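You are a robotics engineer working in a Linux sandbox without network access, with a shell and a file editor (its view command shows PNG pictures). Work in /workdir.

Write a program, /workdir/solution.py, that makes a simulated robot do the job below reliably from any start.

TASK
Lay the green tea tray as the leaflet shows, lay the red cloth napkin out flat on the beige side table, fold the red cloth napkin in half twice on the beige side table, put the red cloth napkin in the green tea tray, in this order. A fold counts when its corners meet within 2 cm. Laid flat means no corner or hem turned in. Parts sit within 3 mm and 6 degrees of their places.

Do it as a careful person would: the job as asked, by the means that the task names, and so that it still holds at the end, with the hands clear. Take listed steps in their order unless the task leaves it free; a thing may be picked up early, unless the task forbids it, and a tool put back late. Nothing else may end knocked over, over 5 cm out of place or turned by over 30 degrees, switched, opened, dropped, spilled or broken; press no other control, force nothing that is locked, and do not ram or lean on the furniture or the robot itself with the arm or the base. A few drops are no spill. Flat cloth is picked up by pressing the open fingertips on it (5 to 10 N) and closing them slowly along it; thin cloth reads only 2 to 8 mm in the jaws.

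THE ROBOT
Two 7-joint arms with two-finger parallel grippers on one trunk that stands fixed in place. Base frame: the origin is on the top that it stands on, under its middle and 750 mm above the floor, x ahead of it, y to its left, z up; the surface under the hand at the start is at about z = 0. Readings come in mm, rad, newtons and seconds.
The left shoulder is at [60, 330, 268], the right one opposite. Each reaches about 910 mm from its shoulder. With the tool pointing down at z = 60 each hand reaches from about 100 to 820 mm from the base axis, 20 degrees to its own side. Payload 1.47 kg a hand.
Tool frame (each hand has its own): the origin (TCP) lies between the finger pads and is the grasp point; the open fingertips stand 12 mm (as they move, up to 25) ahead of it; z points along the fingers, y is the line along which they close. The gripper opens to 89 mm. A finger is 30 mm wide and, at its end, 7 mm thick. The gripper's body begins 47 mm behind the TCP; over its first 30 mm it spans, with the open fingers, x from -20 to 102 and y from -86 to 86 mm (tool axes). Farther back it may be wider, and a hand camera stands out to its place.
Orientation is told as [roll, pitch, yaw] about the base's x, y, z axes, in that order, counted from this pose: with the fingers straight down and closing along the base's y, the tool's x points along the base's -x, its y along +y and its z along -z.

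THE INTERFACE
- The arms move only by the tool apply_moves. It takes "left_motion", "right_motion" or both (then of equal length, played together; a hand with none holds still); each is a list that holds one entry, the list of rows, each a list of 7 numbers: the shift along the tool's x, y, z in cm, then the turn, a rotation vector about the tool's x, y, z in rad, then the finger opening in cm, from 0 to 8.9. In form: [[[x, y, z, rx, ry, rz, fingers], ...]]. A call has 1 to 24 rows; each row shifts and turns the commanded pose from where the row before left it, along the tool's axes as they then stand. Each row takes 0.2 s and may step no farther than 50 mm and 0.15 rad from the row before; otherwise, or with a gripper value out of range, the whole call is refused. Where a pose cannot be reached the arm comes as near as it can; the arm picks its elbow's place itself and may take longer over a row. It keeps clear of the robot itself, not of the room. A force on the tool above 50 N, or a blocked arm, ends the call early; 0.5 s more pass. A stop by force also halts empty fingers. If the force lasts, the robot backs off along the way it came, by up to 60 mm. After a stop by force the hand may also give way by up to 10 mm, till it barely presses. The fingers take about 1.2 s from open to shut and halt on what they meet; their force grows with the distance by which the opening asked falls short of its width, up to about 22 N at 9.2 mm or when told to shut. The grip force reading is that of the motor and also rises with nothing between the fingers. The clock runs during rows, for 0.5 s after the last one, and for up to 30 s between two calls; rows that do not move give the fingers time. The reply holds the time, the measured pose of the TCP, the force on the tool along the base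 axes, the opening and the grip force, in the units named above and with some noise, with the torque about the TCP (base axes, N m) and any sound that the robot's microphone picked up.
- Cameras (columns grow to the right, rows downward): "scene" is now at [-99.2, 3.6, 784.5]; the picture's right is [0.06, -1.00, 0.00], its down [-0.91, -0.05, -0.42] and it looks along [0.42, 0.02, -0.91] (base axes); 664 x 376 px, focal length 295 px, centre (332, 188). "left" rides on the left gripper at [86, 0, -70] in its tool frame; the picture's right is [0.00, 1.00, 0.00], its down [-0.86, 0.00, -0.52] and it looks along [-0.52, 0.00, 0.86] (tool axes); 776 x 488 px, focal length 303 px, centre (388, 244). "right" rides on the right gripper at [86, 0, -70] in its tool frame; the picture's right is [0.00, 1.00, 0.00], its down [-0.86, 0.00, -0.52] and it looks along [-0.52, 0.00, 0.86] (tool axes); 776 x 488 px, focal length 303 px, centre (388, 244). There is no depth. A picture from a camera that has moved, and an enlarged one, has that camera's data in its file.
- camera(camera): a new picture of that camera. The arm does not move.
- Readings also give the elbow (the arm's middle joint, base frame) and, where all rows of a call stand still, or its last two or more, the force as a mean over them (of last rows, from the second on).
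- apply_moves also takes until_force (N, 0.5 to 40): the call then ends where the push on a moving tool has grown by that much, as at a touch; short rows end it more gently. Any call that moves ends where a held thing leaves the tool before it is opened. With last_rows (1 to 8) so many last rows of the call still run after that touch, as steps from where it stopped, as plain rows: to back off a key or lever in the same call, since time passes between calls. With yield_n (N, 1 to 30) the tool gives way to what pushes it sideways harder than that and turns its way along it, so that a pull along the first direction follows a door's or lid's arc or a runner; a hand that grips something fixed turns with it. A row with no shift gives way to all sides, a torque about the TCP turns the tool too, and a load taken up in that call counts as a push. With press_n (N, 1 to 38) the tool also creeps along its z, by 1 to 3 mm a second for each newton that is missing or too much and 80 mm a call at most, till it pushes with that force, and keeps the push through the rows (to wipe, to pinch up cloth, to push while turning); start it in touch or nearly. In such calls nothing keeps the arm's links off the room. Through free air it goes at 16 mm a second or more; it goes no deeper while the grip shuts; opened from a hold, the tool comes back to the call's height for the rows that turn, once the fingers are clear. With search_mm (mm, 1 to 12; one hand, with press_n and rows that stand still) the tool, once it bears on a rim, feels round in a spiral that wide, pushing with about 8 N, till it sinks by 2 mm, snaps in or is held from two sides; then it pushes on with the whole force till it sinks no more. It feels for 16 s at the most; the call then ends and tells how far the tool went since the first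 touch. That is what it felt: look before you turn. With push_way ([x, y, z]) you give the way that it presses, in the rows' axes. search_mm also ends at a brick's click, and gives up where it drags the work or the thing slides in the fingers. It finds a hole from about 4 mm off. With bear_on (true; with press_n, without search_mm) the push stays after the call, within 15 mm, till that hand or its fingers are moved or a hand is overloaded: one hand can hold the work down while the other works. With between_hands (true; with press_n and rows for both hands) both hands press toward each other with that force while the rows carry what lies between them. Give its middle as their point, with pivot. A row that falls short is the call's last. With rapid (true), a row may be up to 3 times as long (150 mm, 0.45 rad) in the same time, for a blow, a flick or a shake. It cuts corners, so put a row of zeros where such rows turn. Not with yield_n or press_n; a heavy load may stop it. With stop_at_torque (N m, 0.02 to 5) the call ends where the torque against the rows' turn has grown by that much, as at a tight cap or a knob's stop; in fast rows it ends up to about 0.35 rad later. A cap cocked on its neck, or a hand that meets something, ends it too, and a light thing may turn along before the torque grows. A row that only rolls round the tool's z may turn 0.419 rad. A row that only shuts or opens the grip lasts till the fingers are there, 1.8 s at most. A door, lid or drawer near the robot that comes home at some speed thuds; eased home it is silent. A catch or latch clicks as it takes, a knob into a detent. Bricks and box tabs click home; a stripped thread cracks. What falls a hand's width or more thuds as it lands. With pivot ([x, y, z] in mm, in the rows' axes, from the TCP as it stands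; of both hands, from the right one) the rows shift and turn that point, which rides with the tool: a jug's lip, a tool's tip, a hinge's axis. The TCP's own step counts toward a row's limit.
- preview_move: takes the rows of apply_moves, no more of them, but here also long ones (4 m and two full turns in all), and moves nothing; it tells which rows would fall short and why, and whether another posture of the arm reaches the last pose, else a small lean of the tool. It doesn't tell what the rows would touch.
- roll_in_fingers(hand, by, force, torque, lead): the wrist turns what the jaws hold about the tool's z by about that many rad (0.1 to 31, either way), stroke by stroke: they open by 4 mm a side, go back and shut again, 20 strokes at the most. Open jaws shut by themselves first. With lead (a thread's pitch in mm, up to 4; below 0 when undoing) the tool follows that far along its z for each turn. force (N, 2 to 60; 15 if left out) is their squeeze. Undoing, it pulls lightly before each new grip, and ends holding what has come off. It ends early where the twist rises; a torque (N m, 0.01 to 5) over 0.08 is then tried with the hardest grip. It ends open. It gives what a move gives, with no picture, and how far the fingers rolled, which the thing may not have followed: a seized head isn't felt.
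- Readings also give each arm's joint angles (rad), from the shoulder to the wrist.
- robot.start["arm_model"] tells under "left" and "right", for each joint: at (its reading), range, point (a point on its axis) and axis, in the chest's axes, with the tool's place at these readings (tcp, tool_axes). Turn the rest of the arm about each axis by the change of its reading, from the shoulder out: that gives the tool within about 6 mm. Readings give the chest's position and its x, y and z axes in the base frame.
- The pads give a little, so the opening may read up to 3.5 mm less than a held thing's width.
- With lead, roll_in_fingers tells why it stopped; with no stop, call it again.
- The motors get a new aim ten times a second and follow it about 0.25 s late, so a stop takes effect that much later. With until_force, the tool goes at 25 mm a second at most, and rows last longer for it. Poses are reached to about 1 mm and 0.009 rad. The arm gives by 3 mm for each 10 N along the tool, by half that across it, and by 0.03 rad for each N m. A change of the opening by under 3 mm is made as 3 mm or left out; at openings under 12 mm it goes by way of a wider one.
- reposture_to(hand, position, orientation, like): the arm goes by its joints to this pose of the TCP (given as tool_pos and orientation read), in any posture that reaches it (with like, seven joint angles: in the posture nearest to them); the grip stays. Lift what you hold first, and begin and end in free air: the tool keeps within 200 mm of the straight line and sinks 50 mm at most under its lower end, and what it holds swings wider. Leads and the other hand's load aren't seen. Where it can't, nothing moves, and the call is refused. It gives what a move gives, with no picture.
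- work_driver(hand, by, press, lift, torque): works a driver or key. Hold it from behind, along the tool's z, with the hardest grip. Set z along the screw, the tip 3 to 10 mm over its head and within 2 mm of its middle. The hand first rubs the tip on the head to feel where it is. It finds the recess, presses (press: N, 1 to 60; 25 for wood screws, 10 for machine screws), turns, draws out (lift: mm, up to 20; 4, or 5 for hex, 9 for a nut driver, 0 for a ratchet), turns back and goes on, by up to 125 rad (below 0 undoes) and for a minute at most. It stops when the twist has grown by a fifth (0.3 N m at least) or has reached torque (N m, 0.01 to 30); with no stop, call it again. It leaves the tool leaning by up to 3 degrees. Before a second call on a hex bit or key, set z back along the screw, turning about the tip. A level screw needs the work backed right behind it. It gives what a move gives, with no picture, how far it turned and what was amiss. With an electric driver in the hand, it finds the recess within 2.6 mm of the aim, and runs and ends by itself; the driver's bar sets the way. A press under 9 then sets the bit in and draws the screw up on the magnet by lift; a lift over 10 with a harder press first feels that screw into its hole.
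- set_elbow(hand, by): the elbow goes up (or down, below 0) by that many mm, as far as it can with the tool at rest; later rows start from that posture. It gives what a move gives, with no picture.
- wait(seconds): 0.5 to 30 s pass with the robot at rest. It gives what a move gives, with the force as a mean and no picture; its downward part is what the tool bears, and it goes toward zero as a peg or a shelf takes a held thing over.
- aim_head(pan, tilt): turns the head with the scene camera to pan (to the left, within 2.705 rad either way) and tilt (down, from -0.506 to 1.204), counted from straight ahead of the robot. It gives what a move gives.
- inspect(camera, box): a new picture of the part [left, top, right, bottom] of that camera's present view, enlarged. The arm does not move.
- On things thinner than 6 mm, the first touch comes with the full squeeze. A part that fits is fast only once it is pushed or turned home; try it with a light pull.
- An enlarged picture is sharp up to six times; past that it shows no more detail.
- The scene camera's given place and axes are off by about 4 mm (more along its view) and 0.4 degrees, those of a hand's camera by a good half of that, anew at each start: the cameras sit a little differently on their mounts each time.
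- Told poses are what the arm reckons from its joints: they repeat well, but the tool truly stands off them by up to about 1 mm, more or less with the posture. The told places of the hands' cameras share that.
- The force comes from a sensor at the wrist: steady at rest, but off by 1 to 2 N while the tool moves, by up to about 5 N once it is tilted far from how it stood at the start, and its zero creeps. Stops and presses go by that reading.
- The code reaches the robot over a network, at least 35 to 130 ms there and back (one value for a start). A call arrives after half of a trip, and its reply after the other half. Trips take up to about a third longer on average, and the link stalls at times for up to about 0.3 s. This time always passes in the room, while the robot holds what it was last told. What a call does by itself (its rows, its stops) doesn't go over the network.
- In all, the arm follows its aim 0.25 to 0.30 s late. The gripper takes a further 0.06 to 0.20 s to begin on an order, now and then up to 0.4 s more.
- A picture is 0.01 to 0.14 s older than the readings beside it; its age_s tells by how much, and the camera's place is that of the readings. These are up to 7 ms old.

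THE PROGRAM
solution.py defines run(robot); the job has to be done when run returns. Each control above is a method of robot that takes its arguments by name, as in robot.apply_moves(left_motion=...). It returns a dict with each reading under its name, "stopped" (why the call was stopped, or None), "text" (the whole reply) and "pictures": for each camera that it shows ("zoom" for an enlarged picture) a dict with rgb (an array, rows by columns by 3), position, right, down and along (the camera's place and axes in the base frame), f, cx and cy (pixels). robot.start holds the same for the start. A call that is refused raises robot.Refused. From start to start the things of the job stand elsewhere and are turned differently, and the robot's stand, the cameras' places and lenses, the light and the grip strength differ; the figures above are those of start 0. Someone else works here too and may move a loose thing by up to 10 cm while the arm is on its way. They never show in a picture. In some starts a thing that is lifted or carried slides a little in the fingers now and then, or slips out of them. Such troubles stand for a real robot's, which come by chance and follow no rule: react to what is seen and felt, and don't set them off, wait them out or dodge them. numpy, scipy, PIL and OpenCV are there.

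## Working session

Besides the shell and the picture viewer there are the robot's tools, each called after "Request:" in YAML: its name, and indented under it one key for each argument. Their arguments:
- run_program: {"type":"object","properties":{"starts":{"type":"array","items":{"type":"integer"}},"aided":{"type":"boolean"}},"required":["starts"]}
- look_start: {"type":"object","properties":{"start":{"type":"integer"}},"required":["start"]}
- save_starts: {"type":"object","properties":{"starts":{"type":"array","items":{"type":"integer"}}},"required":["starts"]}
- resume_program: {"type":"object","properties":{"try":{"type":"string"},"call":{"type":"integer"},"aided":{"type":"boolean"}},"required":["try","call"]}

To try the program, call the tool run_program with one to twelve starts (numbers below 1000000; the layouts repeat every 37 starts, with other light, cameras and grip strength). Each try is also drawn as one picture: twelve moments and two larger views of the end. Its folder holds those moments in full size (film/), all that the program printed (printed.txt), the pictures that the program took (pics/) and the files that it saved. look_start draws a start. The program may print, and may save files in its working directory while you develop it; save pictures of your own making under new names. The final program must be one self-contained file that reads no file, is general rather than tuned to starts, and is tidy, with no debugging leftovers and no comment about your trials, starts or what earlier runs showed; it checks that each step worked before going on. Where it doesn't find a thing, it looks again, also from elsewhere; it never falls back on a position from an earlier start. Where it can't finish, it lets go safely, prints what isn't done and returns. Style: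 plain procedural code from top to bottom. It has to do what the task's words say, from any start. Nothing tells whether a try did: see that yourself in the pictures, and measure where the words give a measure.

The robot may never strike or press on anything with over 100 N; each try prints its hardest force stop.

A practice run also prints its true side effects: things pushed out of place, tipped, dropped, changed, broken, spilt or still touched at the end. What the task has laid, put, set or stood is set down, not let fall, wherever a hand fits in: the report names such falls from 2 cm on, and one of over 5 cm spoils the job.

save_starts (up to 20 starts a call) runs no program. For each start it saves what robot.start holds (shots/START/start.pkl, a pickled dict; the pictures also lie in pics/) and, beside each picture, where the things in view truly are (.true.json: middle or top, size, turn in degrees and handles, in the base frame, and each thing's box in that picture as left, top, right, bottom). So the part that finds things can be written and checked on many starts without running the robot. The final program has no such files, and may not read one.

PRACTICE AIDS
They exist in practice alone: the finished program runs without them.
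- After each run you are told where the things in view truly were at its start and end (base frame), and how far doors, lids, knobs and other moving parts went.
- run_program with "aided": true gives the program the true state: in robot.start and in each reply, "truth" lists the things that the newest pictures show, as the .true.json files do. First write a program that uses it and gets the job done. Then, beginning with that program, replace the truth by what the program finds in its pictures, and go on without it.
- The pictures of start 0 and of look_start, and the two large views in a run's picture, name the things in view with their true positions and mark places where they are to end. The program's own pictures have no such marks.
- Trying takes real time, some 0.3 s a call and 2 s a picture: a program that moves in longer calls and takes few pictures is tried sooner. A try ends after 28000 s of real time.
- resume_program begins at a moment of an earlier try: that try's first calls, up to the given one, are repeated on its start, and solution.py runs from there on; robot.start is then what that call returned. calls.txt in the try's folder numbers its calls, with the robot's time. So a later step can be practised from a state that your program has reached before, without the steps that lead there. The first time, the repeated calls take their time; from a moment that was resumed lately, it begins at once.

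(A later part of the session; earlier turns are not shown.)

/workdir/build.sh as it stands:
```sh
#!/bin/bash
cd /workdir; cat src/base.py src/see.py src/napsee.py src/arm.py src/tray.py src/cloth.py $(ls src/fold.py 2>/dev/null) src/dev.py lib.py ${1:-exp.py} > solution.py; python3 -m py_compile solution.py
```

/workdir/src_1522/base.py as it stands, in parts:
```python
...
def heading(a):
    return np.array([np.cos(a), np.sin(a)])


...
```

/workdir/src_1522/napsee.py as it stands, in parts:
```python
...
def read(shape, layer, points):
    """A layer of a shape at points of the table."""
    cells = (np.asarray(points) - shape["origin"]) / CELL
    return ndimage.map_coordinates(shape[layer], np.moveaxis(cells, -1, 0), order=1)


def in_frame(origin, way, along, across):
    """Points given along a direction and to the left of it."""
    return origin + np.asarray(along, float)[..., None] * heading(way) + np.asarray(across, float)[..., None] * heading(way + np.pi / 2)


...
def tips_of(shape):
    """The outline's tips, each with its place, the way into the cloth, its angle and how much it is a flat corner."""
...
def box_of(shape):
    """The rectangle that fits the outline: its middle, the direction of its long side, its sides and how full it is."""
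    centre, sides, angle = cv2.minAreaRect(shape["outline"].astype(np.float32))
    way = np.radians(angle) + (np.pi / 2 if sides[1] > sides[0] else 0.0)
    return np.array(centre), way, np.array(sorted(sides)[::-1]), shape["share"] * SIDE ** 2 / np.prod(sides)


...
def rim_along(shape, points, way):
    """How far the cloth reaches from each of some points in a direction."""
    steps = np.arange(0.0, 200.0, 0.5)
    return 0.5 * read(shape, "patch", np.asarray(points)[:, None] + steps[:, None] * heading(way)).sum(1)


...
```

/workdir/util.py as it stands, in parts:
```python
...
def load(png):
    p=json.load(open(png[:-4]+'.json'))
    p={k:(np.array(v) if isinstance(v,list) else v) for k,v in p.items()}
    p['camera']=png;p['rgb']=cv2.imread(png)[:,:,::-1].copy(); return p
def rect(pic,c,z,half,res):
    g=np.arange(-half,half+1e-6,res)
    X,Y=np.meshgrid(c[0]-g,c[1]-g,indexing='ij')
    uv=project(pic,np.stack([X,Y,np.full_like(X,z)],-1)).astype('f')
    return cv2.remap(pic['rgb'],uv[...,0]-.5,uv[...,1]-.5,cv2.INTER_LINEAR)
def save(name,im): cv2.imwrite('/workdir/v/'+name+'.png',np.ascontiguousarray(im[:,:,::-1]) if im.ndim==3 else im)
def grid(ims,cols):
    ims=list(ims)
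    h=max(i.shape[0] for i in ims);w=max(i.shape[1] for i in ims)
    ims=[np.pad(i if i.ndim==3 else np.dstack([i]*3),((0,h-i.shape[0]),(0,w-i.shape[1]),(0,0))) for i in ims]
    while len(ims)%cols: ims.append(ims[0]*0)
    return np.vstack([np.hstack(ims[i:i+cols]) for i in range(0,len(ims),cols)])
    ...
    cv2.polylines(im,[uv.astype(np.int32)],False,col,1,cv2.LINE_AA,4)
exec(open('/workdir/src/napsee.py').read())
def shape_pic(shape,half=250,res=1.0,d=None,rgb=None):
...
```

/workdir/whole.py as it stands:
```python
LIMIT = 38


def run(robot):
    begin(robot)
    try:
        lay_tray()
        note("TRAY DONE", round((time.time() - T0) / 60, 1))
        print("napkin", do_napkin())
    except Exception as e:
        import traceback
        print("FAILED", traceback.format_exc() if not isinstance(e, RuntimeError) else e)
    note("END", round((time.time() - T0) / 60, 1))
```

```bash
cd /workdir && ./build.sh whole.py && timeout 280 python3 t40.py 2>&1 | cut -c1-190; cat util.py | head -20
```

```text
070 0/0804_ gap 36 [172. 168.] 0.88 lag [11. -1.] L 156 162  true-corner [(-7, -34, 3), (-28, -17, 1), (-13, 1, 1), (-12, -35, 1)]
070 1/0918_ gap 55 [182. 156.] 0.91 lag [23.  3.] L 160 152  true-corner [(-46, -1, 1), (-31, -6, 6), (0, -33, 2), (-38, -13, 2)]
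070 14/0697 gap 50 [187. 166.] 0.9 lag [31. -3.] L 157 168  true-corner [(-41, -14, 1), (-50, -9, 1), (-35, 1, 1), (-4, -29, 1)]
070 6/0866_ gap 33 [167. 159.] 0.9 lag [11.  1.] L 154 155  true-corner [(-18, -4, 2), (-27, -4, 1), (-14, -1, 4), (0, -23, 1)]
071 1/0872_ gap 31 [162. 159.] 0.96 lag [22.  6.] L 142 149  true-corner [(2, -4, 1), (-21, -23, 3), (-20, -19, 4), (-1, -11, 1)]
072 1/0867_ gap 17 [162. 159.] 0.96 lag [ 7. -3.] L 151 164  true-corner [(3, -11, 1), (-9, -3, 1), (-6, -8, 5), (0, -18, 1)]
073 14/0667 gap 13 [159. 156.] 0.98 lag [7. 1.] L 150 155  true-corner [(1, -12, 1), (4, -8, 2), (-4, -1, 3), (-6, -1, 5)]
074 1/0869_ gap 17 [161. 158.] 0.97 lag [ 8. -2.] L 150 164  true-corner [(3, -11, 1), (-9, -3, 1), (-6, -8, 5), (0, -18, 1)]
074 1/0918_ gap  9 [159. 158.] 0.97 lag [-1.  4.] L 162 155  true-corner [(-5, 3, 5), (-3, -5, 6), (-5, -4, 7), (-4, -2, 5)]
075 14/0668 gap 13 [159. 157.] 0.97 lag [7. 1.] L 150 155  true-corner [(3, -12, 1), (6, -8, 2), (-2, -1, 3), (-4, -1, 5)]
075 14/0710 gap 13 [159. 157.] 0.96 lag [10.  2.] L 150 154  true-corner [(-6, -11, 1), (-3, -7, 2), (-12, -2, 3), (-16, -3, 5)]
076 22/0799 gap 11 [162. 160.] 0.97 lag [6. 4.] L 153 156  true-corner [(0, -4, 8), (-3, -13, 1), (-3, -8, 1), (-3, -5, 2)]
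076 22/0834 gap 10 [163. 161.] 0.96 lag [7. 4.] L 153 156  true-corner [(-1, -5, 7), (-2, -13, 1), (-4, -9, 1), (-3, -6, 2)]
076 22/0863 gap 11 [161. 161.] 0.97 lag [6. 5.] L 153 156  true-corner [(-1, -5, 7), (-2, -14, 1), (-3, -9, 1), (-2, -6, 2)]
076 22/0892 gap 10 [161. 161.] 0.97 lag [6. 5.] L 153 156  true-corner [(0, -5, 7), (-1, -13, 1), (-2, -9, 1), (-2, -6, 2)]
076 22/0924 gap 11 [161. 160.] 0.97 lag [4. 6.] L 153 155  true-corner [(0, -5, 10), (0, -12, 1), (-1, -8, 2), (-2, -5, 2)]
076 22/0955 gap 11 [161. 160.] 0.97 lag [5. 6.] L 154 154  true-corner [(0, -5, 10), (-2, -12, 1), (-2, -8, 2), (-3, -5, 2)]
076 22/0987 gap 10 [161. 159.] 0.97 lag [5. 6.] L 154 154  true-corner [(0, -5, 9), (0, -11, 1), (0, -7, 2), (-1, -5, 2)]
076 22/1013 gap 11 [161. 161.] 0.96 lag [6. 6.] L 153 154  true-corner [(0, -5, 10), (-1, -12, 1), (-1, -8, 2), (-2, -5, 2)]
076 22/1045 gap 11 [161. 160.] 0.97 lag [6. 5.] L 154 154  true-corner [(0, -4, 10), (-2, -10, 1), (-2, -7, 2), (-3, -4, 2)]
076 22/1077 gap 11 [161. 160.] 0.97 lag [7. 5.] L 153 155  true-corner [(0, -5, 10), (-1, -11, 1), (-1, -7, 2), (-2, -5, 2)]
076 22/1102 gap 10 [161. 160.] 0.97 lag [5. 6.] L 154 155  true-corner [(0, -5, 9), (0, -11, 1), (0, -8, 2), (-2, -5, 2)]
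076 22/1128 gap 11 [161. 161.] 0.97 lag [6. 5.] L 153 155  true-corner [(0, -5, 10), (0, -11, 1), (0, -7, 2), (-1, -5, 2)]
076 22/1156 gap 11 [162. 161.] 0.96 lag [6. 6.] L 153 155  true-corner [(0, -5, 10), (-1, -12, 1), (0, -8, 2), (-1, -5, 2)]
076 22/1189 gap 11 [162. 161.] 0.97 lag [6. 5.] L 153 155  true-corner [(0, -5, 10), (0, -11, 1), (-1, -8, 2), (-1, -5, 2)]
076 24/0829 gap 17 [164. 159.] 0.95 lag [ 3. -1.] L 155 166  true-corner [(-5, -11, 1), (0, -5, 1), (-1, -2, 5), (-9, -17, 1)]
076 24/0865 gap 17 [165. 158.] 0.94 lag [ 3. -1.] L 155 165  true-corner [(-5, -11, 1), (0, -5, 1), (-1, -2, 5), (-9, -17, 1)]
076 24/0891 gap 14 [164. 158.] 0.96 lag [ 3. -1.] L 153 166  true-corner [(-5, -10, 1), (0, -5, 1), (-2, -3, 5), (-9, -15, 1)]
076 24/0918 gap 15 [163. 158.] 0.95 lag [ 3. -1.] L 154 165  true-corner [(-5, -10, 1), (0, -4, 1), (-1, -2, 5), (-8, -15, 1)]
076 24/0945 gap 15 [164. 157.] 0.95 lag [ 4. -1.] L 154 164  true-corner [(-6, -9, 1), (0, -4, 1), (-2, -2, 5), (-10, -15, 1)]
076 24/0975 gap 13 [162. 158.] 0.95 lag [ 2. -0.] L 153 162  true-corner [(-5, -7, 1), (0, -4, 1), (-1, -3, 4), (-9, -12, 1)]
076 24/1002 gap 13 [162. 158.] 0.95 lag [ 3. -1.] L 154 162  true-corner [(-6, -7, 1), (0, -4, 1), (-2, -1, 4), (-10, -12, 1)]
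076 24/1029 gap 13 [162. 156.] 0.97 lag [2. 0.] L 155 162  true-corner [(-5, -7, 1), (0, -5, 1), (-1, -3, 4), (-9, -12, 1)]
076 24/1058 gap 13 [162. 156.] 0.96 lag [ 3. -0.] L 154 162  true-corner [(-6, -7, 1), (0, -5, 1), (-1, -3, 4), (-10, -12, 1)]
076 24/1085 gap 13 [162. 158.] 0.95 lag [ 3. -0.] L 155 162  true-corner [(-6, -7, 1), (0, -4, 1), (-2, -2, 4), (-10, -12, 1)]
076 24/1116 gap 13 [160. 158.] 0.96 lag [ 3. -1.] L 154 162  true-corner [(-6, -6, 1), (0, -3, 1), (-1, -2, 4), (-10, -11, 1)]
076 24/1141 gap 13 [162. 156.] 0.96 lag [ 4. -2.] L 154 162  true-corner [(-6, -6, 1), (0, -3, 1), (-1, -1, 4), (-10, -11, 1)]
076 26/0725 gap 21 [161. 161.] 0.97 lag [4. 4.] L 156 152  true-corner [(-1, 1, 2), (-23, -1, 1), (-21, -1, 2), (-3, -9, 1)]
076 28/0962 gap 17 [160. 159.] 0.97 lag [3. 3.] L 156 157  true-corner [(0, 0, 1), (-16, -8, 1), (-12, -6, 2), (-1, 0, 1)]
076 28/0996 gap 18 [162. 159.] 0.96 lag [4. 3.] L 156 156  true-corner [(0, 1, 1), (-16, -7, 1), (-12, -5, 2), (-1, 0, 1)]
076 28/1029 gap 17 [162. 159.] 0.96 lag [3. 4.] L 155 155  true-corner [(0, 0, 1), (-16, -7, 1), (-12, -6, 2), (0, 0, 1)]
076 28/1059 gap 17 [159. 159.] 0.97 lag [4. 4.] L 155 155  true-corner [(0, -1, 1), (-15, -8, 1), (-11, -6, 2), (0, 0, 1)]
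076 28/1092 gap 17 [159. 159.] 0.97 lag [4. 4.] L 156 155  true-corner [(0, 0, 1), (-15, -7, 1), (-11, -6, 2), (0, 0, 1)]
076 28/1121 gap 17 [160. 159.] 0.96 lag [3. 4.] L 156 155  true-corner [(0, 0, 1), (-15, -6, 1), (-11, -4, 2), (0, 1, 1)]
076 28/1150 gap 17 [159. 156.] 0.99 lag [3. 4.] L 155 154  true-corner [(1, 0, 1), (-14, -6, 1), (-10, -5, 2), (0, 0, 1)]
076 28/1184 gap 16 [160. 159.] 0.96 lag [3. 4.] L 156 154  true-corner [(0, -1, 1), (-15, -6, 1), (-11, -5, 2), (0, 0, 1)]
076 28/1220 gap 18 [160. 157.] 0.97 lag [3. 4.] L 157 153  true-corner [(1, 0, 1), (-15, -6, 1), (-11, -4, 2), (0, 1, 1)]
076 32/0711 gap 26 [163. 161.] 0.97 lag [10.  5.] L 154 153  true-corner [(-7, -4, 5), (0, -2, 3), (-6, 0, 2), (-18, -22, 2)]
076 32/0750 gap 26 [163. 159.] 0.97 lag [9. 4.] L 153 155  true-corner [(-6, -4, 5), (0, -3, 2), (-6, 0, 1), (-17, -22, 2)]
076 32/0775 gap 26 [162. 161.] 0.97 lag [9. 5.] L 153 154  true-corner [(-7, -4, 5), (0, -2, 2), (-5, 0, 1), (-16, -22, 2)]
076 32/0799 gap 26 [163. 160.] 0.97 lag [8. 4.] L 154 154  true-corner [(-6, -5, 5), (0, -2, 2), (-5, 0, 1), (-17, -22, 2)]
076 32/0826 gap 26 [163. 160.] 0.96 lag [10.  4.] L 153 154  true-corner [(-6, -4, 5), (0, -2, 2), (-5, 0, 1), (-16, -22, 2)]
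076 32/0853 gap 26 [163. 160.] 0.96 lag [9. 4.] L 153 154  true-corner [(-7, -4, 5), (0, -2, 1), (-5, 0, 1), (-17, -22, 2)]
076 32/0880 gap 26 [163. 160.] 0.96 lag [9. 4.] L 153 154  true-corner [(-7, -4, 5), (0, -3, 1), (-5, 0, 1), (-16, -22, 2)]
076 32/0907 gap 26 [163. 160.] 0.96 lag [10.  4.] L 153 154  true-corner [(-7, -4, 4), (0, -2, 1), (-6, 0, 1), (-18, -22, 2)]
076 32/0935 gap 26 [163. 161.] 0.96 lag [9. 5.] L 153 155  true-corner [(-6, -5, 4), (1, -4, 1), (-4, 0, 1), (-16, -23, 2)]
076 32/0962 gap 26 [163. 160.] 0.96 lag [10.  5.] L 153 154  true-corner [(-7, -5, 4), (0, -4, 1), (-5, 0, 1), (-17, -24, 2)]
076 32/0986 gap 26 [162. 161.] 0.96 lag [11.  5.] L 152 154  true-corner [(-8, -5, 4), (0, -3, 1), (-7, 0, 1), (-18, -24, 2)]
076 32/1013 gap 26 [163. 161.] 0.96 lag [11.  4.] L 152 154  true-corner [(-8, -5, 4), (0, -3, 1), (-6, 0, 1), (-18, -23, 2)]
076 32/1039 gap 27 [162. 162.] 0.96 lag [10.  3.] L 153 156  true-corner [(-8, -5, 4), (0, -4, 1), (-5, 0, 1), (-17, -24, 2)]
076 32/1064 gap 26 [162. 162.] 0.96 lag [10.  5.] L 153 155  true-corner [(-8, -6, 4), (0, -4, 1), (-6, -1, 1), (-17, -23, 2)]
076 32/1090 gap 26 [162. 162.] 0.96 lag [10.  4.] L 153 156  true-corner [(-8, -6, 4), (0, -4, 1), (-6, -1, 1), (-17, -24, 2)]
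076 32/1116 gap 27 [164. 162.] 0.95 lag [10.  4.] L 153 156  true-corner [(-8, -7, 4), (0, -5, 1), (-6, -2, 1), (-18, -25, 2)]
076 32/1142 gap 26 [163. 162.] 0.95 lag [10.  4.] L 153 156  true-corner [(-8, -8, 4), (0, -6, 1), (-5, -2, 1), (-17, -25, 2)]
076 32/1170 gap 26 [163. 160.] 0.94 lag [9. 5.] L 147 156  true-corner [(-6, -8, 4), (1, -6, 1), (-4, -3, 1), (-16, -26, 2)]
076 32/1196 gap 26 [163. 160.] 0.92 lag [11.  5.] L 133 155  true-corner [(-8, -8, 4), (0, -6, 1), (-5, -2, 1), (-17, -26, 2)]
076 32/1220 gap 25 [164. 161.] 0.94 lag [9. 7.] L 152 152  true-corner [(-5, -9, 5), (0, -2, 2), (-5, 0, 2), (-16, -22, 2)]
076 32/1249 gap 26 [162. 159.] 0.95 lag [9. 7.] L 154 151  true-corner [(-6, -9, 5), (1, -3, 1), (-5, 0, 1), (-17, -22, 2)]
077 15/0901 gap 39 [162. 157.] 0.96 lag [ 1. -1.] L 155 161  true-corner [(-17, 1, 1), (-2, 1, 1), (-2, 2, 3), (-33, -20, 1)]
077 16/0855 gap 13 [162. 160.] 0.94 lag [ 1. -0.] L 155 159  true-corner [(-10, -5, 1), (-10, -7, 2), (-2, 1, 7), (-3, -1, 8)]
077 17/0792 gap 17 [165. 161.] 0.94 lag [11.  6.] L 148 158  true-corner [(-9, -5, 8), (-9, -11, 1), (0, -10, 1), (-11, 3, 3)]
077 17/0854 gap 41 [177. 168.] 0.87 lag [35.  5.] L 129 170  true-corner [(-33, 3, 8), (-3, -24, 5), (-1, -24, 6), (-12, -6, 5)]
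077 21/0705 gap 32 [162. 161.] 0.95 lag [26.  1.] L 136 155  true-corner [(0, -3, 1), (-25, 1, 6), (-14, -1, 6), (4, -7, 1)]
077 21/0780 gap 34 [171. 158.] 0.98 lag [29.  4.] L 140 153  true-corner [(0, 0, 5), (-32, 1, 9), (-26, 1, 7), (1, -2, 5)]
077 22/0764 gap 23 [162. 157.] 0.97 lag [ 1. -5.] L 156 165  true-corner [(-3, -6, 1), (0, -8, 1), (-1, -3, 12), (-7, -23, 1)]
077 22/0831 gap 18 [164. 157.] 0.96 lag [1. 0.] L 156 165  true-corner [(0, -5, 5), (-1, 0, 5), (-4, 0, 12), (-2, -16, 5)]
077 33/0668 gap 16 [164. 161.] 0.96 lag [14.  3.] L 147 160  true-corner [(-7, -1, 8), (-6, -11, 1), (-11, -8, 1), (0, 0, 9)]
077 35/0888 gap 18 [162. 158.] 0.96 lag [13.  0.] L 145 158  true-corner [(0, -5, 17), (-10, -15, 12), (1, -10, 1), (-10, -2, 13)]
077 35/0925 gap 18 [160. 158.] 0.98 lag [15.  0.] L 145 158  true-corner [(0, -6, 16), (-11, -17, 11), (1, -11, 1), (-11, -2, 12)]
077 7/0667_ gap 12 [162. 160.] 0.96 lag [7. 4.] L 154 154  true-corner [(-1, 2, 2), (-10, -3, 1), (-11, 3, 2), (0, -3, 1)]
import json,cv2,numpy as np,pickle,glob
exec(open('/workdir/src/base.py').read())
exec(open('/workdir/src/see.py').read())
np.set_printoptions(precision=2,suppress=True,linewidth=170)
def load(png):
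    p=json.load(open(png[:-4]+'.json'))
    p={k:(np.array(v) if isinstance(v,list) else v) for k,v in p.items()}
    p['camera']=png;p['rgb']=cv2.imread(png)[:,:,::-1].copy(); return p
def rect(pic,c,z,half,res):
    g=np.arange(-half,half+1e-6,res)
    X,Y=np.meshgrid(c[0]-g,c[1]-g,indexing='ij')
    uv=project(pic,np.stack([X,Y,np.full_like(X,z)],-1)).astype('f')
    return cv2.remap(pic['rgb'],uv[...,0]-.5,uv[...,1]-.5,cv2.INTER_LINEAR)
def save(name,im): cv2.imwrite('/workdir/v/'+name+'.png',np.ascontiguousarray(im[:,:,::-1]) if im.ndim==3 else im)
def grid(ims,cols):
    ims=list(ims)
    h=max(i.shape[0] for i in ims);w=max(i.shape[1] for i in ims)
    ims=[np.pad(i if i.ndim==3 else np.dstack([i]*3),((0,h-i.shape[0]),(0,w-i.shape[1]),(0,0))) for i in ims]
    while len(ims)%cols: ims.append(ims[0]*0)
    return np.vstack([np.hstack(ims[i:i+cols]) for i in range(0,len(ims),cols)])
```

```bash
cd /workdir && for d in runs/077_*; do grep -B2 "FOLD1" $d/log.txt | grep -v FOLD1 | grep -v '^--' | sed -e 's/\[\[.*\]\] sides/sides/' -e 's/(\[[-0-9, ]*\], /(/g' | cut -c1-150 | sed "s/^/${d#runs/077_} /"; done
```

```text
start10 869   == view open 1.0 top 9.0 sides [310, 302, 313, 310] diag [440, 432]
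start10 869   saw 0.97 [313.5 312. ] 0.99 0 [(103, 1.0), (104, 1.0), (111, 1.0), (122, 0.7)]
start15 791   == view open 0.99 top 11.0 sides [311, 313, 300, 300] diag [442, 423]
start15 791   saw 0.97 [315.86 314.71] 0.97 0 [(96, 1.0), (98, 1.0), (100, 1.0), (120, 0.6)]
start16 750   == view open 0.97 top 9.0 sides [311, 300, 312, 311] diag [437, 434]
start16 750   saw 0.96 [312.  310.5] 0.98 0 [(99, 1.0), (102, 1.0), (107, 0.9), (108, 1.0)]
start17 681   == view open 0.96 top 17.0 sides [308, 311, 311, 316] diag [445, 435]
start17 681   saw 0.94 [315.65 310.62] 0.95 0 [(93, 1.0), (96, 1.0), (100, 1.0), (103, 1.0)]
start19 931   == view open 1.0 top 9.0 sides [303, 313, 314, 315] diag [445, 437]
start19 931   saw 0.98 [315.35 315.15] 0.98 0 [(98, 1.0), (101, 1.0), (102, 1.0), (118, 0.9)]
start21 571   == view open 0.96 top 15.0 sides [304, 312, 310, 303] diag [434, 435]
start21 571   saw 0.94 [314.7 309. ] 0.96 0 [(89, 1.0), (90, 0.8), (97, 1.0), (100, 1.0)]
start22 671   == view open 0.97 top 15.0 sides [309, 311, 302, 301] diag [441, 423]
start22 671   saw 0.97 [317.18 316.19] 0.96 0 [(95, 1.0), (97, 1.0), (100, 1.0), (118, 0.7)]
start29 620   == view open 0.99 top 10.0 sides [307, 312, 312, 309] diag [442, 436]
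start29 620   saw 0.96 [313.42 311.07] 0.98 0 [(98, 1.0), (98, 1.0), (102, 1.0), (105, 1.0)]
start29 900   == view open 0.97 top 8.0 sides [307, 303, 302, 311] diag [428, 438]
start29 900   saw 0.94 [313.84 313.26] 0.95 0 [(99, 1.0), (101, 1.0), (102, 1.0), (106, 1.0)]
start33 560   == view open 0.97 top 8.0 sides [312, 308, 308, 311] diag [430, 445]
start33 560   saw 0.95 [315. 312.] 0.96 0 [(88, 1.0), (98, 1.0), (99, 1.0), (102, 1.0)]
start35 794   == view open 1.0 top 14.0 sides [299, 304, 312, 316] diag [444, 426]
start35 794   saw 0.99 [316.51 316.47] 0.98 0 [(98, 1.0), (105, 1.0), (111, 1.0), (126, 0.5)]
start7 561   == view open 0.99 top 12.0 sides [307, 305, 311, 310] diag [442, 429]
start7 561   saw 0.98 [316.5 315. ] 0.98 0 [(95, 1.0), (100, 1.0), (107, 1.0), (114, 0.6)]
```

```bash
cd /workdir && cat t36.py; for s in 10 15 19 22 35 7; do grep -B2 "FOLD1" runs/077_start$s/log.txt | grep view | cut -c1-170; done
```

```text
from util import *
import sys,re
# corner 1 and 3 close-ups per view
rows=[]
for s in sys.argv[2:]:
    d=glob.glob(f'runs/{sys.argv[1]}_*start{s}')[0]
    log=open(d+'/log.txt').read().split('\n')
    t1=[int(l.split()[0]) for l in log if 'FOLD1' in l][0]
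    fs=[f for f in sorted(glob.glob(d+'/*_view.pkl')) if int(f.split('/')[-1][:4])<=t1]
    for k in (1,3):
        ims=[]
        for f in fs[-9:]:
            q=pickle.load(open(f,'rb')); t=[t for t in q['truth'] if 'napkin' in t['name']][0]; c=np.array(t['own_corners'])
            im=rect(q['pic'],c[k],2,42,0.6).copy(); cv2.circle(im,(70,70),2,(0,255,255),-1)
            tt=int(f.split('/')[-1][:4]); act=[l for l in log if re.match(rf'({tt}|{tt+1}) (SPREAD|HANG)',l)]
            txt=''
            if act:
                pts=[np.array([float(a),float(b)]) for a,b in re.findall(r'\[ *(-?[\d.]+),? +(-?[\d.]+) *\]',act[0])]
                txt={'SPREAD':'S','SPREAD_BY_HEM':'HEM','HANG':'H'}[act[0].split()[1]]
                for p in pts: cv2.drawMarker(im,(int(70-(p[1]-c[k][1])/.6),int(70-(p[0]-c[k][0])/.6)),(0,0,255),cv2.MARKER_CROSS,14,2)
            cv2.putText(im,f'{s}c{k} z{int(c[k][2])} {txt}',(2,12),0,.45,(0,0,0),1); ims.append(im)
        ims=[ims[0]*0]*(9-len(ims))+ims; rows+=ims
save('a',grid(rows,9))
869   == view open 1.0 top 9.0 [[597, -132, 1], [287, -127, 1], [281, 175, 1], [594, 178, 1]] sides [310, 302, 313, 310] diag [440, 432]
791   == view open 0.99 top 11.0 [[155, 80, 1], [320, 344, 1], [586, 179, 1], [416, -68, 11]] sides [311, 313, 300, 300] diag [442, 423]
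931   == view open 1.0 top 9.0 [[192, 127, 1], [256, 424, 4], [565, 370, 1], [501, 62, 3]] sides [303, 313, 314, 315] diag [445, 437]
671   == view open 0.97 top 15.0 [[264, -212, 1], [144, 73, 5], [429, 198, 5], [537, -84, 1]] sides [309, 311, 302, 301] diag [441, 423]
794   == view open 1.0 top 14.0 [[221, 171, 1], [228, -128, 14], [532, -146, 1], [537, 166, 1]] sides [299, 304, 312, 316] diag [444, 426]
561   == view open 0.99 top 12.0 [[577, 173, 1], [567, -134, 1], [262, -138, 1], [267, 173, 2]] sides [307, 305, 311, 310] diag [442, 429]
```

```bash
cd /workdir && cat > t42.py <<'E'
from util import *
exec(open('/workdir/src/napsee.py').read())
ims=[]
for s in (10,15,19,22,35,7):
    d=f'runs/077_start{s}'
    log=open(d+'/log.txt').read().split('\n')
    t1=[int(l.split()[0]) for l in log if 'FOLD1' in l][0]
    f=[f for f in sorted(glob.glob(d+'/*_view.pkl')) if int(f.split('/')[-1][:4])<=t1][-1]
    q=pickle.load(open(f,'rb')); t=[t for t in q['truth'] if 'napkin' in t['name']][0]; c=np.array(t['own_corners'])
    sh=q['shape']; sh={**sh,'patch':sh['patch'].astype('f'),'stripes':sh['stripes'].astype('f')}
    tp=max(tips_of(sh),key=lambda t:t['angle']); k=np.linalg.norm(c[:,:2]-tp['p'],axis=1).argmin()
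    im=rect(q['pic'],tp['p'],2,45,0.3).copy(); u=lambda p:(int(150-(p[1]-tp['p'][1])/.3),int(150-(p[0]-tp['p'][0])/.3))
    cv2.circle(im,u(c[k]),3,(0,255,255),-1); cv2.circle(im,u(tp['p']),3,(0,0,255),-1)
    cv2.putText(im,f'{s} c{k} z{c[k][2]:.0f} in {(c[k,:2]-tp["p"])@heading(tp["way"]):.0f}',(2,16),0,.6,(0,0,0),1); ims.append(im)
save('a',grid(ims,3))
E
python3 t42.py
```

```text
(no output)
```

View /workdir/v/a.png

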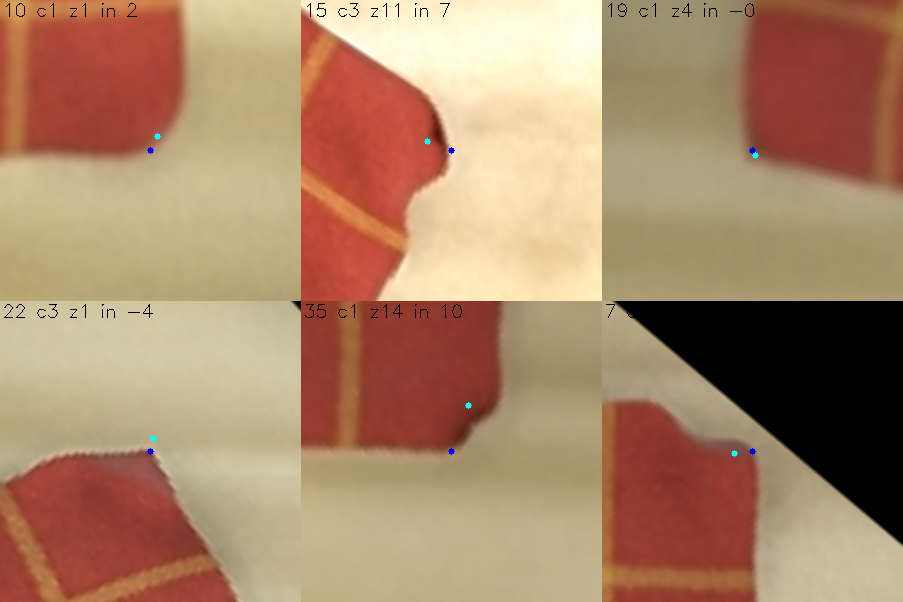

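```bash
cd /workdir && cat >> src/napsee.py <<'E'


def corner_of(shape, ways):
    """Where the two sides of a square shape meet that face these ways."""
    middle = box_of(shape)[0]
    corner = middle
    for out, other in (ways, ways[::-1]):
        starts = in_frame(middle, other, rim_along(shape, [middle], other) - [50.0, 35.0, 20.0], 0.0)
        corner = corner + rim_along(shape, starts, out).max() * heading(out)
    return corner
E
cat > t43.py <<'E'
from util import *
exec(open('/workdir/src/napsee.py').read())
out=[]
for f in sorted(glob.glob('runs/077_*/*_view.pkl')):
    q=pickle.load(open(f,'rb')); sh=q['shape']
    if sh['share']<0.92: continue
    sh={**sh,'patch':sh['patch'].astype('f'),'stripes':sh['stripes'].astype('f')}
    m,line,sides,full=box_of(sh)
    if full<0.93: continue
    c=np.array([t for t in q['truth'] if 'napkin' in t['name']][0]['own_corners']); tips=tips_of(sh); s=''
    for k in range(4):
        w=line+k*np.pi/2; co=corner_of(sh,(w,w+np.pi/2)); d=w+np.pi/4
        short=40-rim_along(sh,[co-40*heading(d)],d)[0]
        i=np.linalg.norm(c[:,:2]-co,axis=1).argmin(); tp=min(tips,key=lambda t:np.linalg.norm(t['p']-co))
        s+=f" | {short:4.1f} true {(co-c[i,:2])@heading(d):3.0f} z{c[i,2]:2.0f} {np.degrees(tp['angle']):3.0f} {tp['square']:.1f}"
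    print(f.split('start')[1][:7],f"{sh['share']:.2f} {full:.2f}",s)
E
python3 t43.py
```

```text
10/0747 0.94 0.96  |  3.4 true  -1 z 1 102 1.0 |  9.2 true   7 z 1 104 0.4 | 10.0 true   8 z 1 125 0.6 |  3.9 true  -2 z 1 104 1.0
10/0807 0.95 0.97  |  2.8 true  -2 z 1 103 1.0 |  5.0 true   4 z 1 108 1.0 | 16.4 true  24 z 1 129 0.4 |  5.0 true  -1 z 1 103 1.0
10/0868 0.97 0.99  |  8.2 true   8 z 1 122 0.7 |  4.0 true   1 z 1 104 1.0 |  4.4 true  -1 z 1 104 1.0 |  6.5 true   2 z 1 111 1.0
15/0790 0.97 0.97  |  4.4 true  -1 z 1  99 1.0 | 11.6 true  16 z11 120 0.6 |  1.4 true   2 z 1  97 1.0 |  4.7 true   1 z 1 101 1.0
16/0749 0.96 0.99  |  8.6 true   4 z 1 108 0.9 |  6.5 true   2 z 1 109 1.0 |  1.9 true  -1 z 1 100 1.0 |  4.4 true  -0 z 1 102 1.0
17/0681 0.94 0.95  |  1.6 true  -0 z 5  93 1.0 |  4.0 true  -2 z 1 103 1.0 |  5.1 true  -1 z 1 100 1.0 |  4.8 true   1 z 3  97 1.0
19/0808 0.97 0.97  |  8.5 true  10 z10 120 0.2 |  3.8 true   1 z 1 101 1.0 |  4.5 true   4 z 4 103 1.0 |  4.7 true   1 z 1 105 1.0
19/0865 0.98 0.97  |  4.8 true   1 z 1 104 1.0 |  8.6 true  11 z11 120 0.4 |  2.6 true   1 z 1  99 1.0 |  2.5 true   2 z 4  99 1.0
19/0931 0.98 0.98  |  5.3 true  -0 z 1 102 1.0 |  2.6 true   0 z 3  99 1.0 |  2.7 true   2 z 1 102 1.0 |  8.7 true   7 z 4 119 0.9
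21/0571 0.94 0.96  |  6.4 true  -0 z 1  91 0.8 | -0.9 true  -5 z 4  89 1.0 |  3.9 true   1 z 1 101 1.0 |  2.7 true   1 z 1  97 1.0
22/0671 0.97 0.96  |  3.2 true   4 z 5  95 1.0 |  6.0 true   8 z 5  98 1.0 |  4.1 true   1 z 1 101 1.0 | 10.4 true   5 z 1 118 0.7
29/0620 0.96 0.98  |  2.6 true  -0 z 1  98 1.0 |  2.8 true   3 z 4  98 1.0 |  4.2 true  -0 z 1 103 1.0 |  4.5 true  -2 z 1 106 1.0
29/0899 0.94 0.95  |  3.2 true   1 z 1 102 1.0 |  6.3 true   5 z 1 107 1.0 |  4.7 true  -0 z 1 101 1.0 |  5.5 true  -2 z 1 100 1.0
33/0560 0.95 0.96  |  1.9 true  -2 z 1  88 1.0 |  1.9 true  -1 z 1  99 1.0 |  2.6 true   2 z 1 100 1.0 |  2.6 true   1 z 1 103 1.0
35/0626 0.97 0.96  | 10.6 true  19 z17 122 0.6 |  2.6 true   0 z 2 100 1.0 | 16.7 true  25 z 1 129 0.4 |  2.6 true   1 z 1 100 1.0
35/0679 0.96 0.95  |  4.0 true   3 z 1 102 1.0 | 19.5 true  23 z 8 120 0.2 |  1.9 true  -1 z 2  99 1.0 | 17.4 true  27 z 1 130 0.4
35/0739 0.99 0.97  |  2.7 true   1 z 1 102 1.0 | 13.2 true  21 z 9 125 0.5 |  1.9 true  -1 z 1 100 1.0 | 15.3 true  22 z 1 124 0.5
35/0794 0.99 0.98  | 11.3 true  17 z14 127 0.5 |  1.7 true  -2 z 1  99 1.0 |  5.8 true   5 z 1 112 1.0 |  5.1 true   4 z 1 106 1.0
7/0560_ 0.98 0.98  |  2.6 true  -2 z 1  96 1.0 | 19.2 true  16 z 1 115 0.6 |  2.6 true   5 z 1 100 1.0 |  4.7 true   3 z 2 108 1.0
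```

```bash
cd /workdir && head -3 runs/077_start7/calls.txt; python3 - <<'E'
import re,collections,glob
for d in ('7','16','10'):
    L=open(f'runs/077_start{d}/calls.txt').read().split('\n')
    print(L[400][:200])
E
grep -h "TRAY DONE\|END" runs/077*/log.txt | head -30; sed -n '/TRAY DONE/,$p' runs/077_start7/log.txt | cut -c1-110
```

```text
1 1.2 s aim_head
2 1.2 s camera
3 6.7 s apply_moves
401 643.2 s apply_moves
401 674.0 s apply_moves
401 677.7 s apply_moves
346 TRAY DONE 7.6
978 END 40.6
354 TRAY DONE 8.0
971 END 42.5
347 TRAY DONE 7.9
928 END 40.9
392 TRAY DONE 9.4
854 END 35.5
358 TRAY DONE 8.3
979 END 39.3
375 TRAY DONE 8.2
781 END 30.5
338 TRAY DONE 7.6
832 END 36.0
396 TRAY DONE 9.4
1001 END 40.5
406 TRAY DONE 9.6
743 END 27.2
399 TRAY DONE 9.5
978 END 41.0
157 END 3.4
332 TRAY DONE 7.5
735 END 28.8
332 TRAY DONE 7.5
341   == view open 0.21 top 53.0 [[300, 330, 1], [266, 223, 1], [277, 325, 52], [164, 445, 1]] sides [112, 114
341   saw 0.19 [236.39 134.67] 0.6 0 [([164, 446], 91, 0.1), ([267, 226], 97, 0.1), ([184, 284], 104, 0.5), ([
341 HANG [263.5  255.82] tip -0.17 -20.8
354   == view open 0.29 top 50.0 [[359, 309, 1], [396, 181, 6], [357, 265, 42], [198, 393, 2]] sides [133, 99,
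354   saw 0.27 [270.97 152.44] 0.66 0 [([397, 182], 94, 0.2), ([199, 394], 105, 0.3)]
354 HANG [377.07 203.23] tip -0.14 104.08
354 lane [ 390.   -103.56] -1.57 (470.0, 440) free, lies, suits 48.56 43.62 None
357 closer left [-1.5 -4.5] 0.05
370 pinch {'left': (1.6, 28.0, 34.0)}
389   == view open 0.34 top 61.0 [[347, 105, 1], [380, -87, 4], [441, -49, 29], [325, 184, 8]] sides [194, 76,
389   saw 0.33 [287.91 152.8 ] 0.73 0 [([385, -105], 90, 0.1), ([326, 186], 105, 1.0)]
389 SPREAD 1.89 [(array([363.6 , 170.67]), 'corner', np.float32(0.4)), (array([407.39, -80.72]), 'hem', np.flo
389 lane [270.    66.44] 3.14 (347.79999999999995, 305) free, lies, suits 2.2 19.01 None
392 closer left [-1.5 -1.5] 0.08
395 closer right [ 4.5 -3. ] 0.12
417 pinch {'left': (1.6, 24.7, 38.0), 'right': (2.6, 28.2, 38.0)}
424 taut 302.8
424   == taut open 0.19 top 335.0 [[600, 52, 81], [591, -87, 274], [625, -71, 279], [590, 218, 292]] sides [23
443   == view open 0.44 top 42.0 [[472, 31, 1], [257, -73, 1], [305, -73, 10], [241, 210, 6]] sides [238, 48, 
443   saw 0.43 [282.19 255.75] 0.6 0 [([473, 31], 94, 1.0), ([242, 211], 100, 0.1), ([243, -90], 105, 0.3), ([
443 SPREAD_BY_HEM 7.47 [(array([282.39, 179.91]), 'hem', 0.0), (array([442.88,  25.22]), 'corner', 0.5)]
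443 lane [530.    16.44] -0.4 (343.09999999999997, 298) free, lies, suits 2.47 15.77 10.8
443 lane [480.   206.44] 0.95 (365.0, 298) free, lies, suits 6.38 3.44 10.8
449 closer left [-3.  -1.5] 0.12
452 closer right [-3.  0.] 0.06
468 pinch {'left': (1.6, 27.5, 36.0), 'right': (1.9, 28.0, 36.0)}
475 taut 228.35 span 222.91
475   == taut open 0.09 top 309.0 [[345, -206, 280], [331, -187, 44], [169, -120, 31], [124, -46, 270]] sides 
484   == landed open 0.68 top 23.0 [[575, 121, 1], [405, -87, 1], [266, 8, 9], [332, 251, 1]] sides [268, 168,
500   == view open 0.74 top 24.0 [[599, 156, 1], [407, -84, 1], [270, 11, 9], [339, 255, 1]] sides [307, 166, 
500   saw 0.74 [314.34 266.91] 0.87 0 [([343, 253], 85, 0.2), ([601, 156], 95, 1.0), ([220, 45], 97, 0.3), ([3
500 SPREAD_BY_HEM 7.71 [(array([570.91, 160.83]), 'corner', 0.5), (array([424.94, -35.32]), 'hem', 0.0)]
500 lane [550.    36.44] 0.0 (365.0, 298) free, lies, suits 3.3 -10.45 7.03
504 closer left [-4.5 -1.5] 0.09
509 closer right [-3.  0.] 0.08
524 pinch {'left': (1.9, 27.6, 36.0), 'right': (1.9, 28.0, 36.0)}
532 taut 248.9 span 244.5
532   == taut open 0.08 top 311.0 [[133, 175, 279], [137, -139, 285], [121, -139, 30], [129, 171, 36]] sides [
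542   == landed open 0.86 top 27.0 [[532, 171, 1], [527, -134, 3], [260, -138, 1], [266, 174, 2]] sides [305, 
561   == view open 0.99 top 12.0 [[577, 173, 1], [567, -134, 1], [262, -138, 1], [267, 173, 2]] sides [307, 30
561   saw 0.98 [316.5 315. ] 0.98 0 [([266, -137], 95, 1.0), ([579, 173], 100, 1.0), ([269, 174], 107, 1.0), (
561 FOLD1
561 lane [510.    86.44] 0.0 (250.0, 158) free, lies, suits 3.36 47.43 10.0
589 pinch {'left': (1.9, 27.8, 38.0), 'right': (1.9, 28.4, 38.0)}
594   == hang1 along [ 5 -4 -6 -4] across [303  -6 -10 302] z [15 24 14 20] tips z [159, 159] w [1.9, 1.9]
612   == view open 0.49 top 15.0 [[375, 244, 1], [382, -71, 6], [370, -70, 9], [378, 242, 3]] sides [315, 12, 
612   saw 0.49 [322.55 155.71] 0.96 1 [([525, 250], 90, 1.0), ([525, -73], 95, 1.0), ([372, -69], 96, 1.0), ([
612 FOLD2 19.01
620 closer right [-3.  0.] 0.24
630 fin 1.6 25.6
644 scoop 1.9 27.8
644   == scoop open 0.49 top 38.0 [[381, 246, 11], [386, -64, 7], [376, -61, 11], [391, 245, 16]] sides [310, 
668   == view open 0.27 top 17.0 [[379, -74, 2], [385, -65, 1], [378, -65, 2], [385, -75, 1]] sides [10, 7, 12
668   saw 0.25 [162.11 160.28] 0.96 2 [([540, 82], 97, 1.0), ([377, 82], 99, 1.0), ([383, -72], 105, 1.0), ([5
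668 CARRY
680 closer right [ 3. -3.] 0.07
691 straddle 3.5 27.6 z 1.83 24.0 0.0
691   == held open 0.25 top 19.0 [[378, -76, 2], [384, -68, 1], [377, -67, 2], [384, -78, 1]] sides [10, 7, 13
708   == turned open 0.24 top 49.0 [[541, -29, 1], [531, -33, 1], [537, -36, 2], [535, -26, 1]] sides [10, 6, 
735 END 28.8
```

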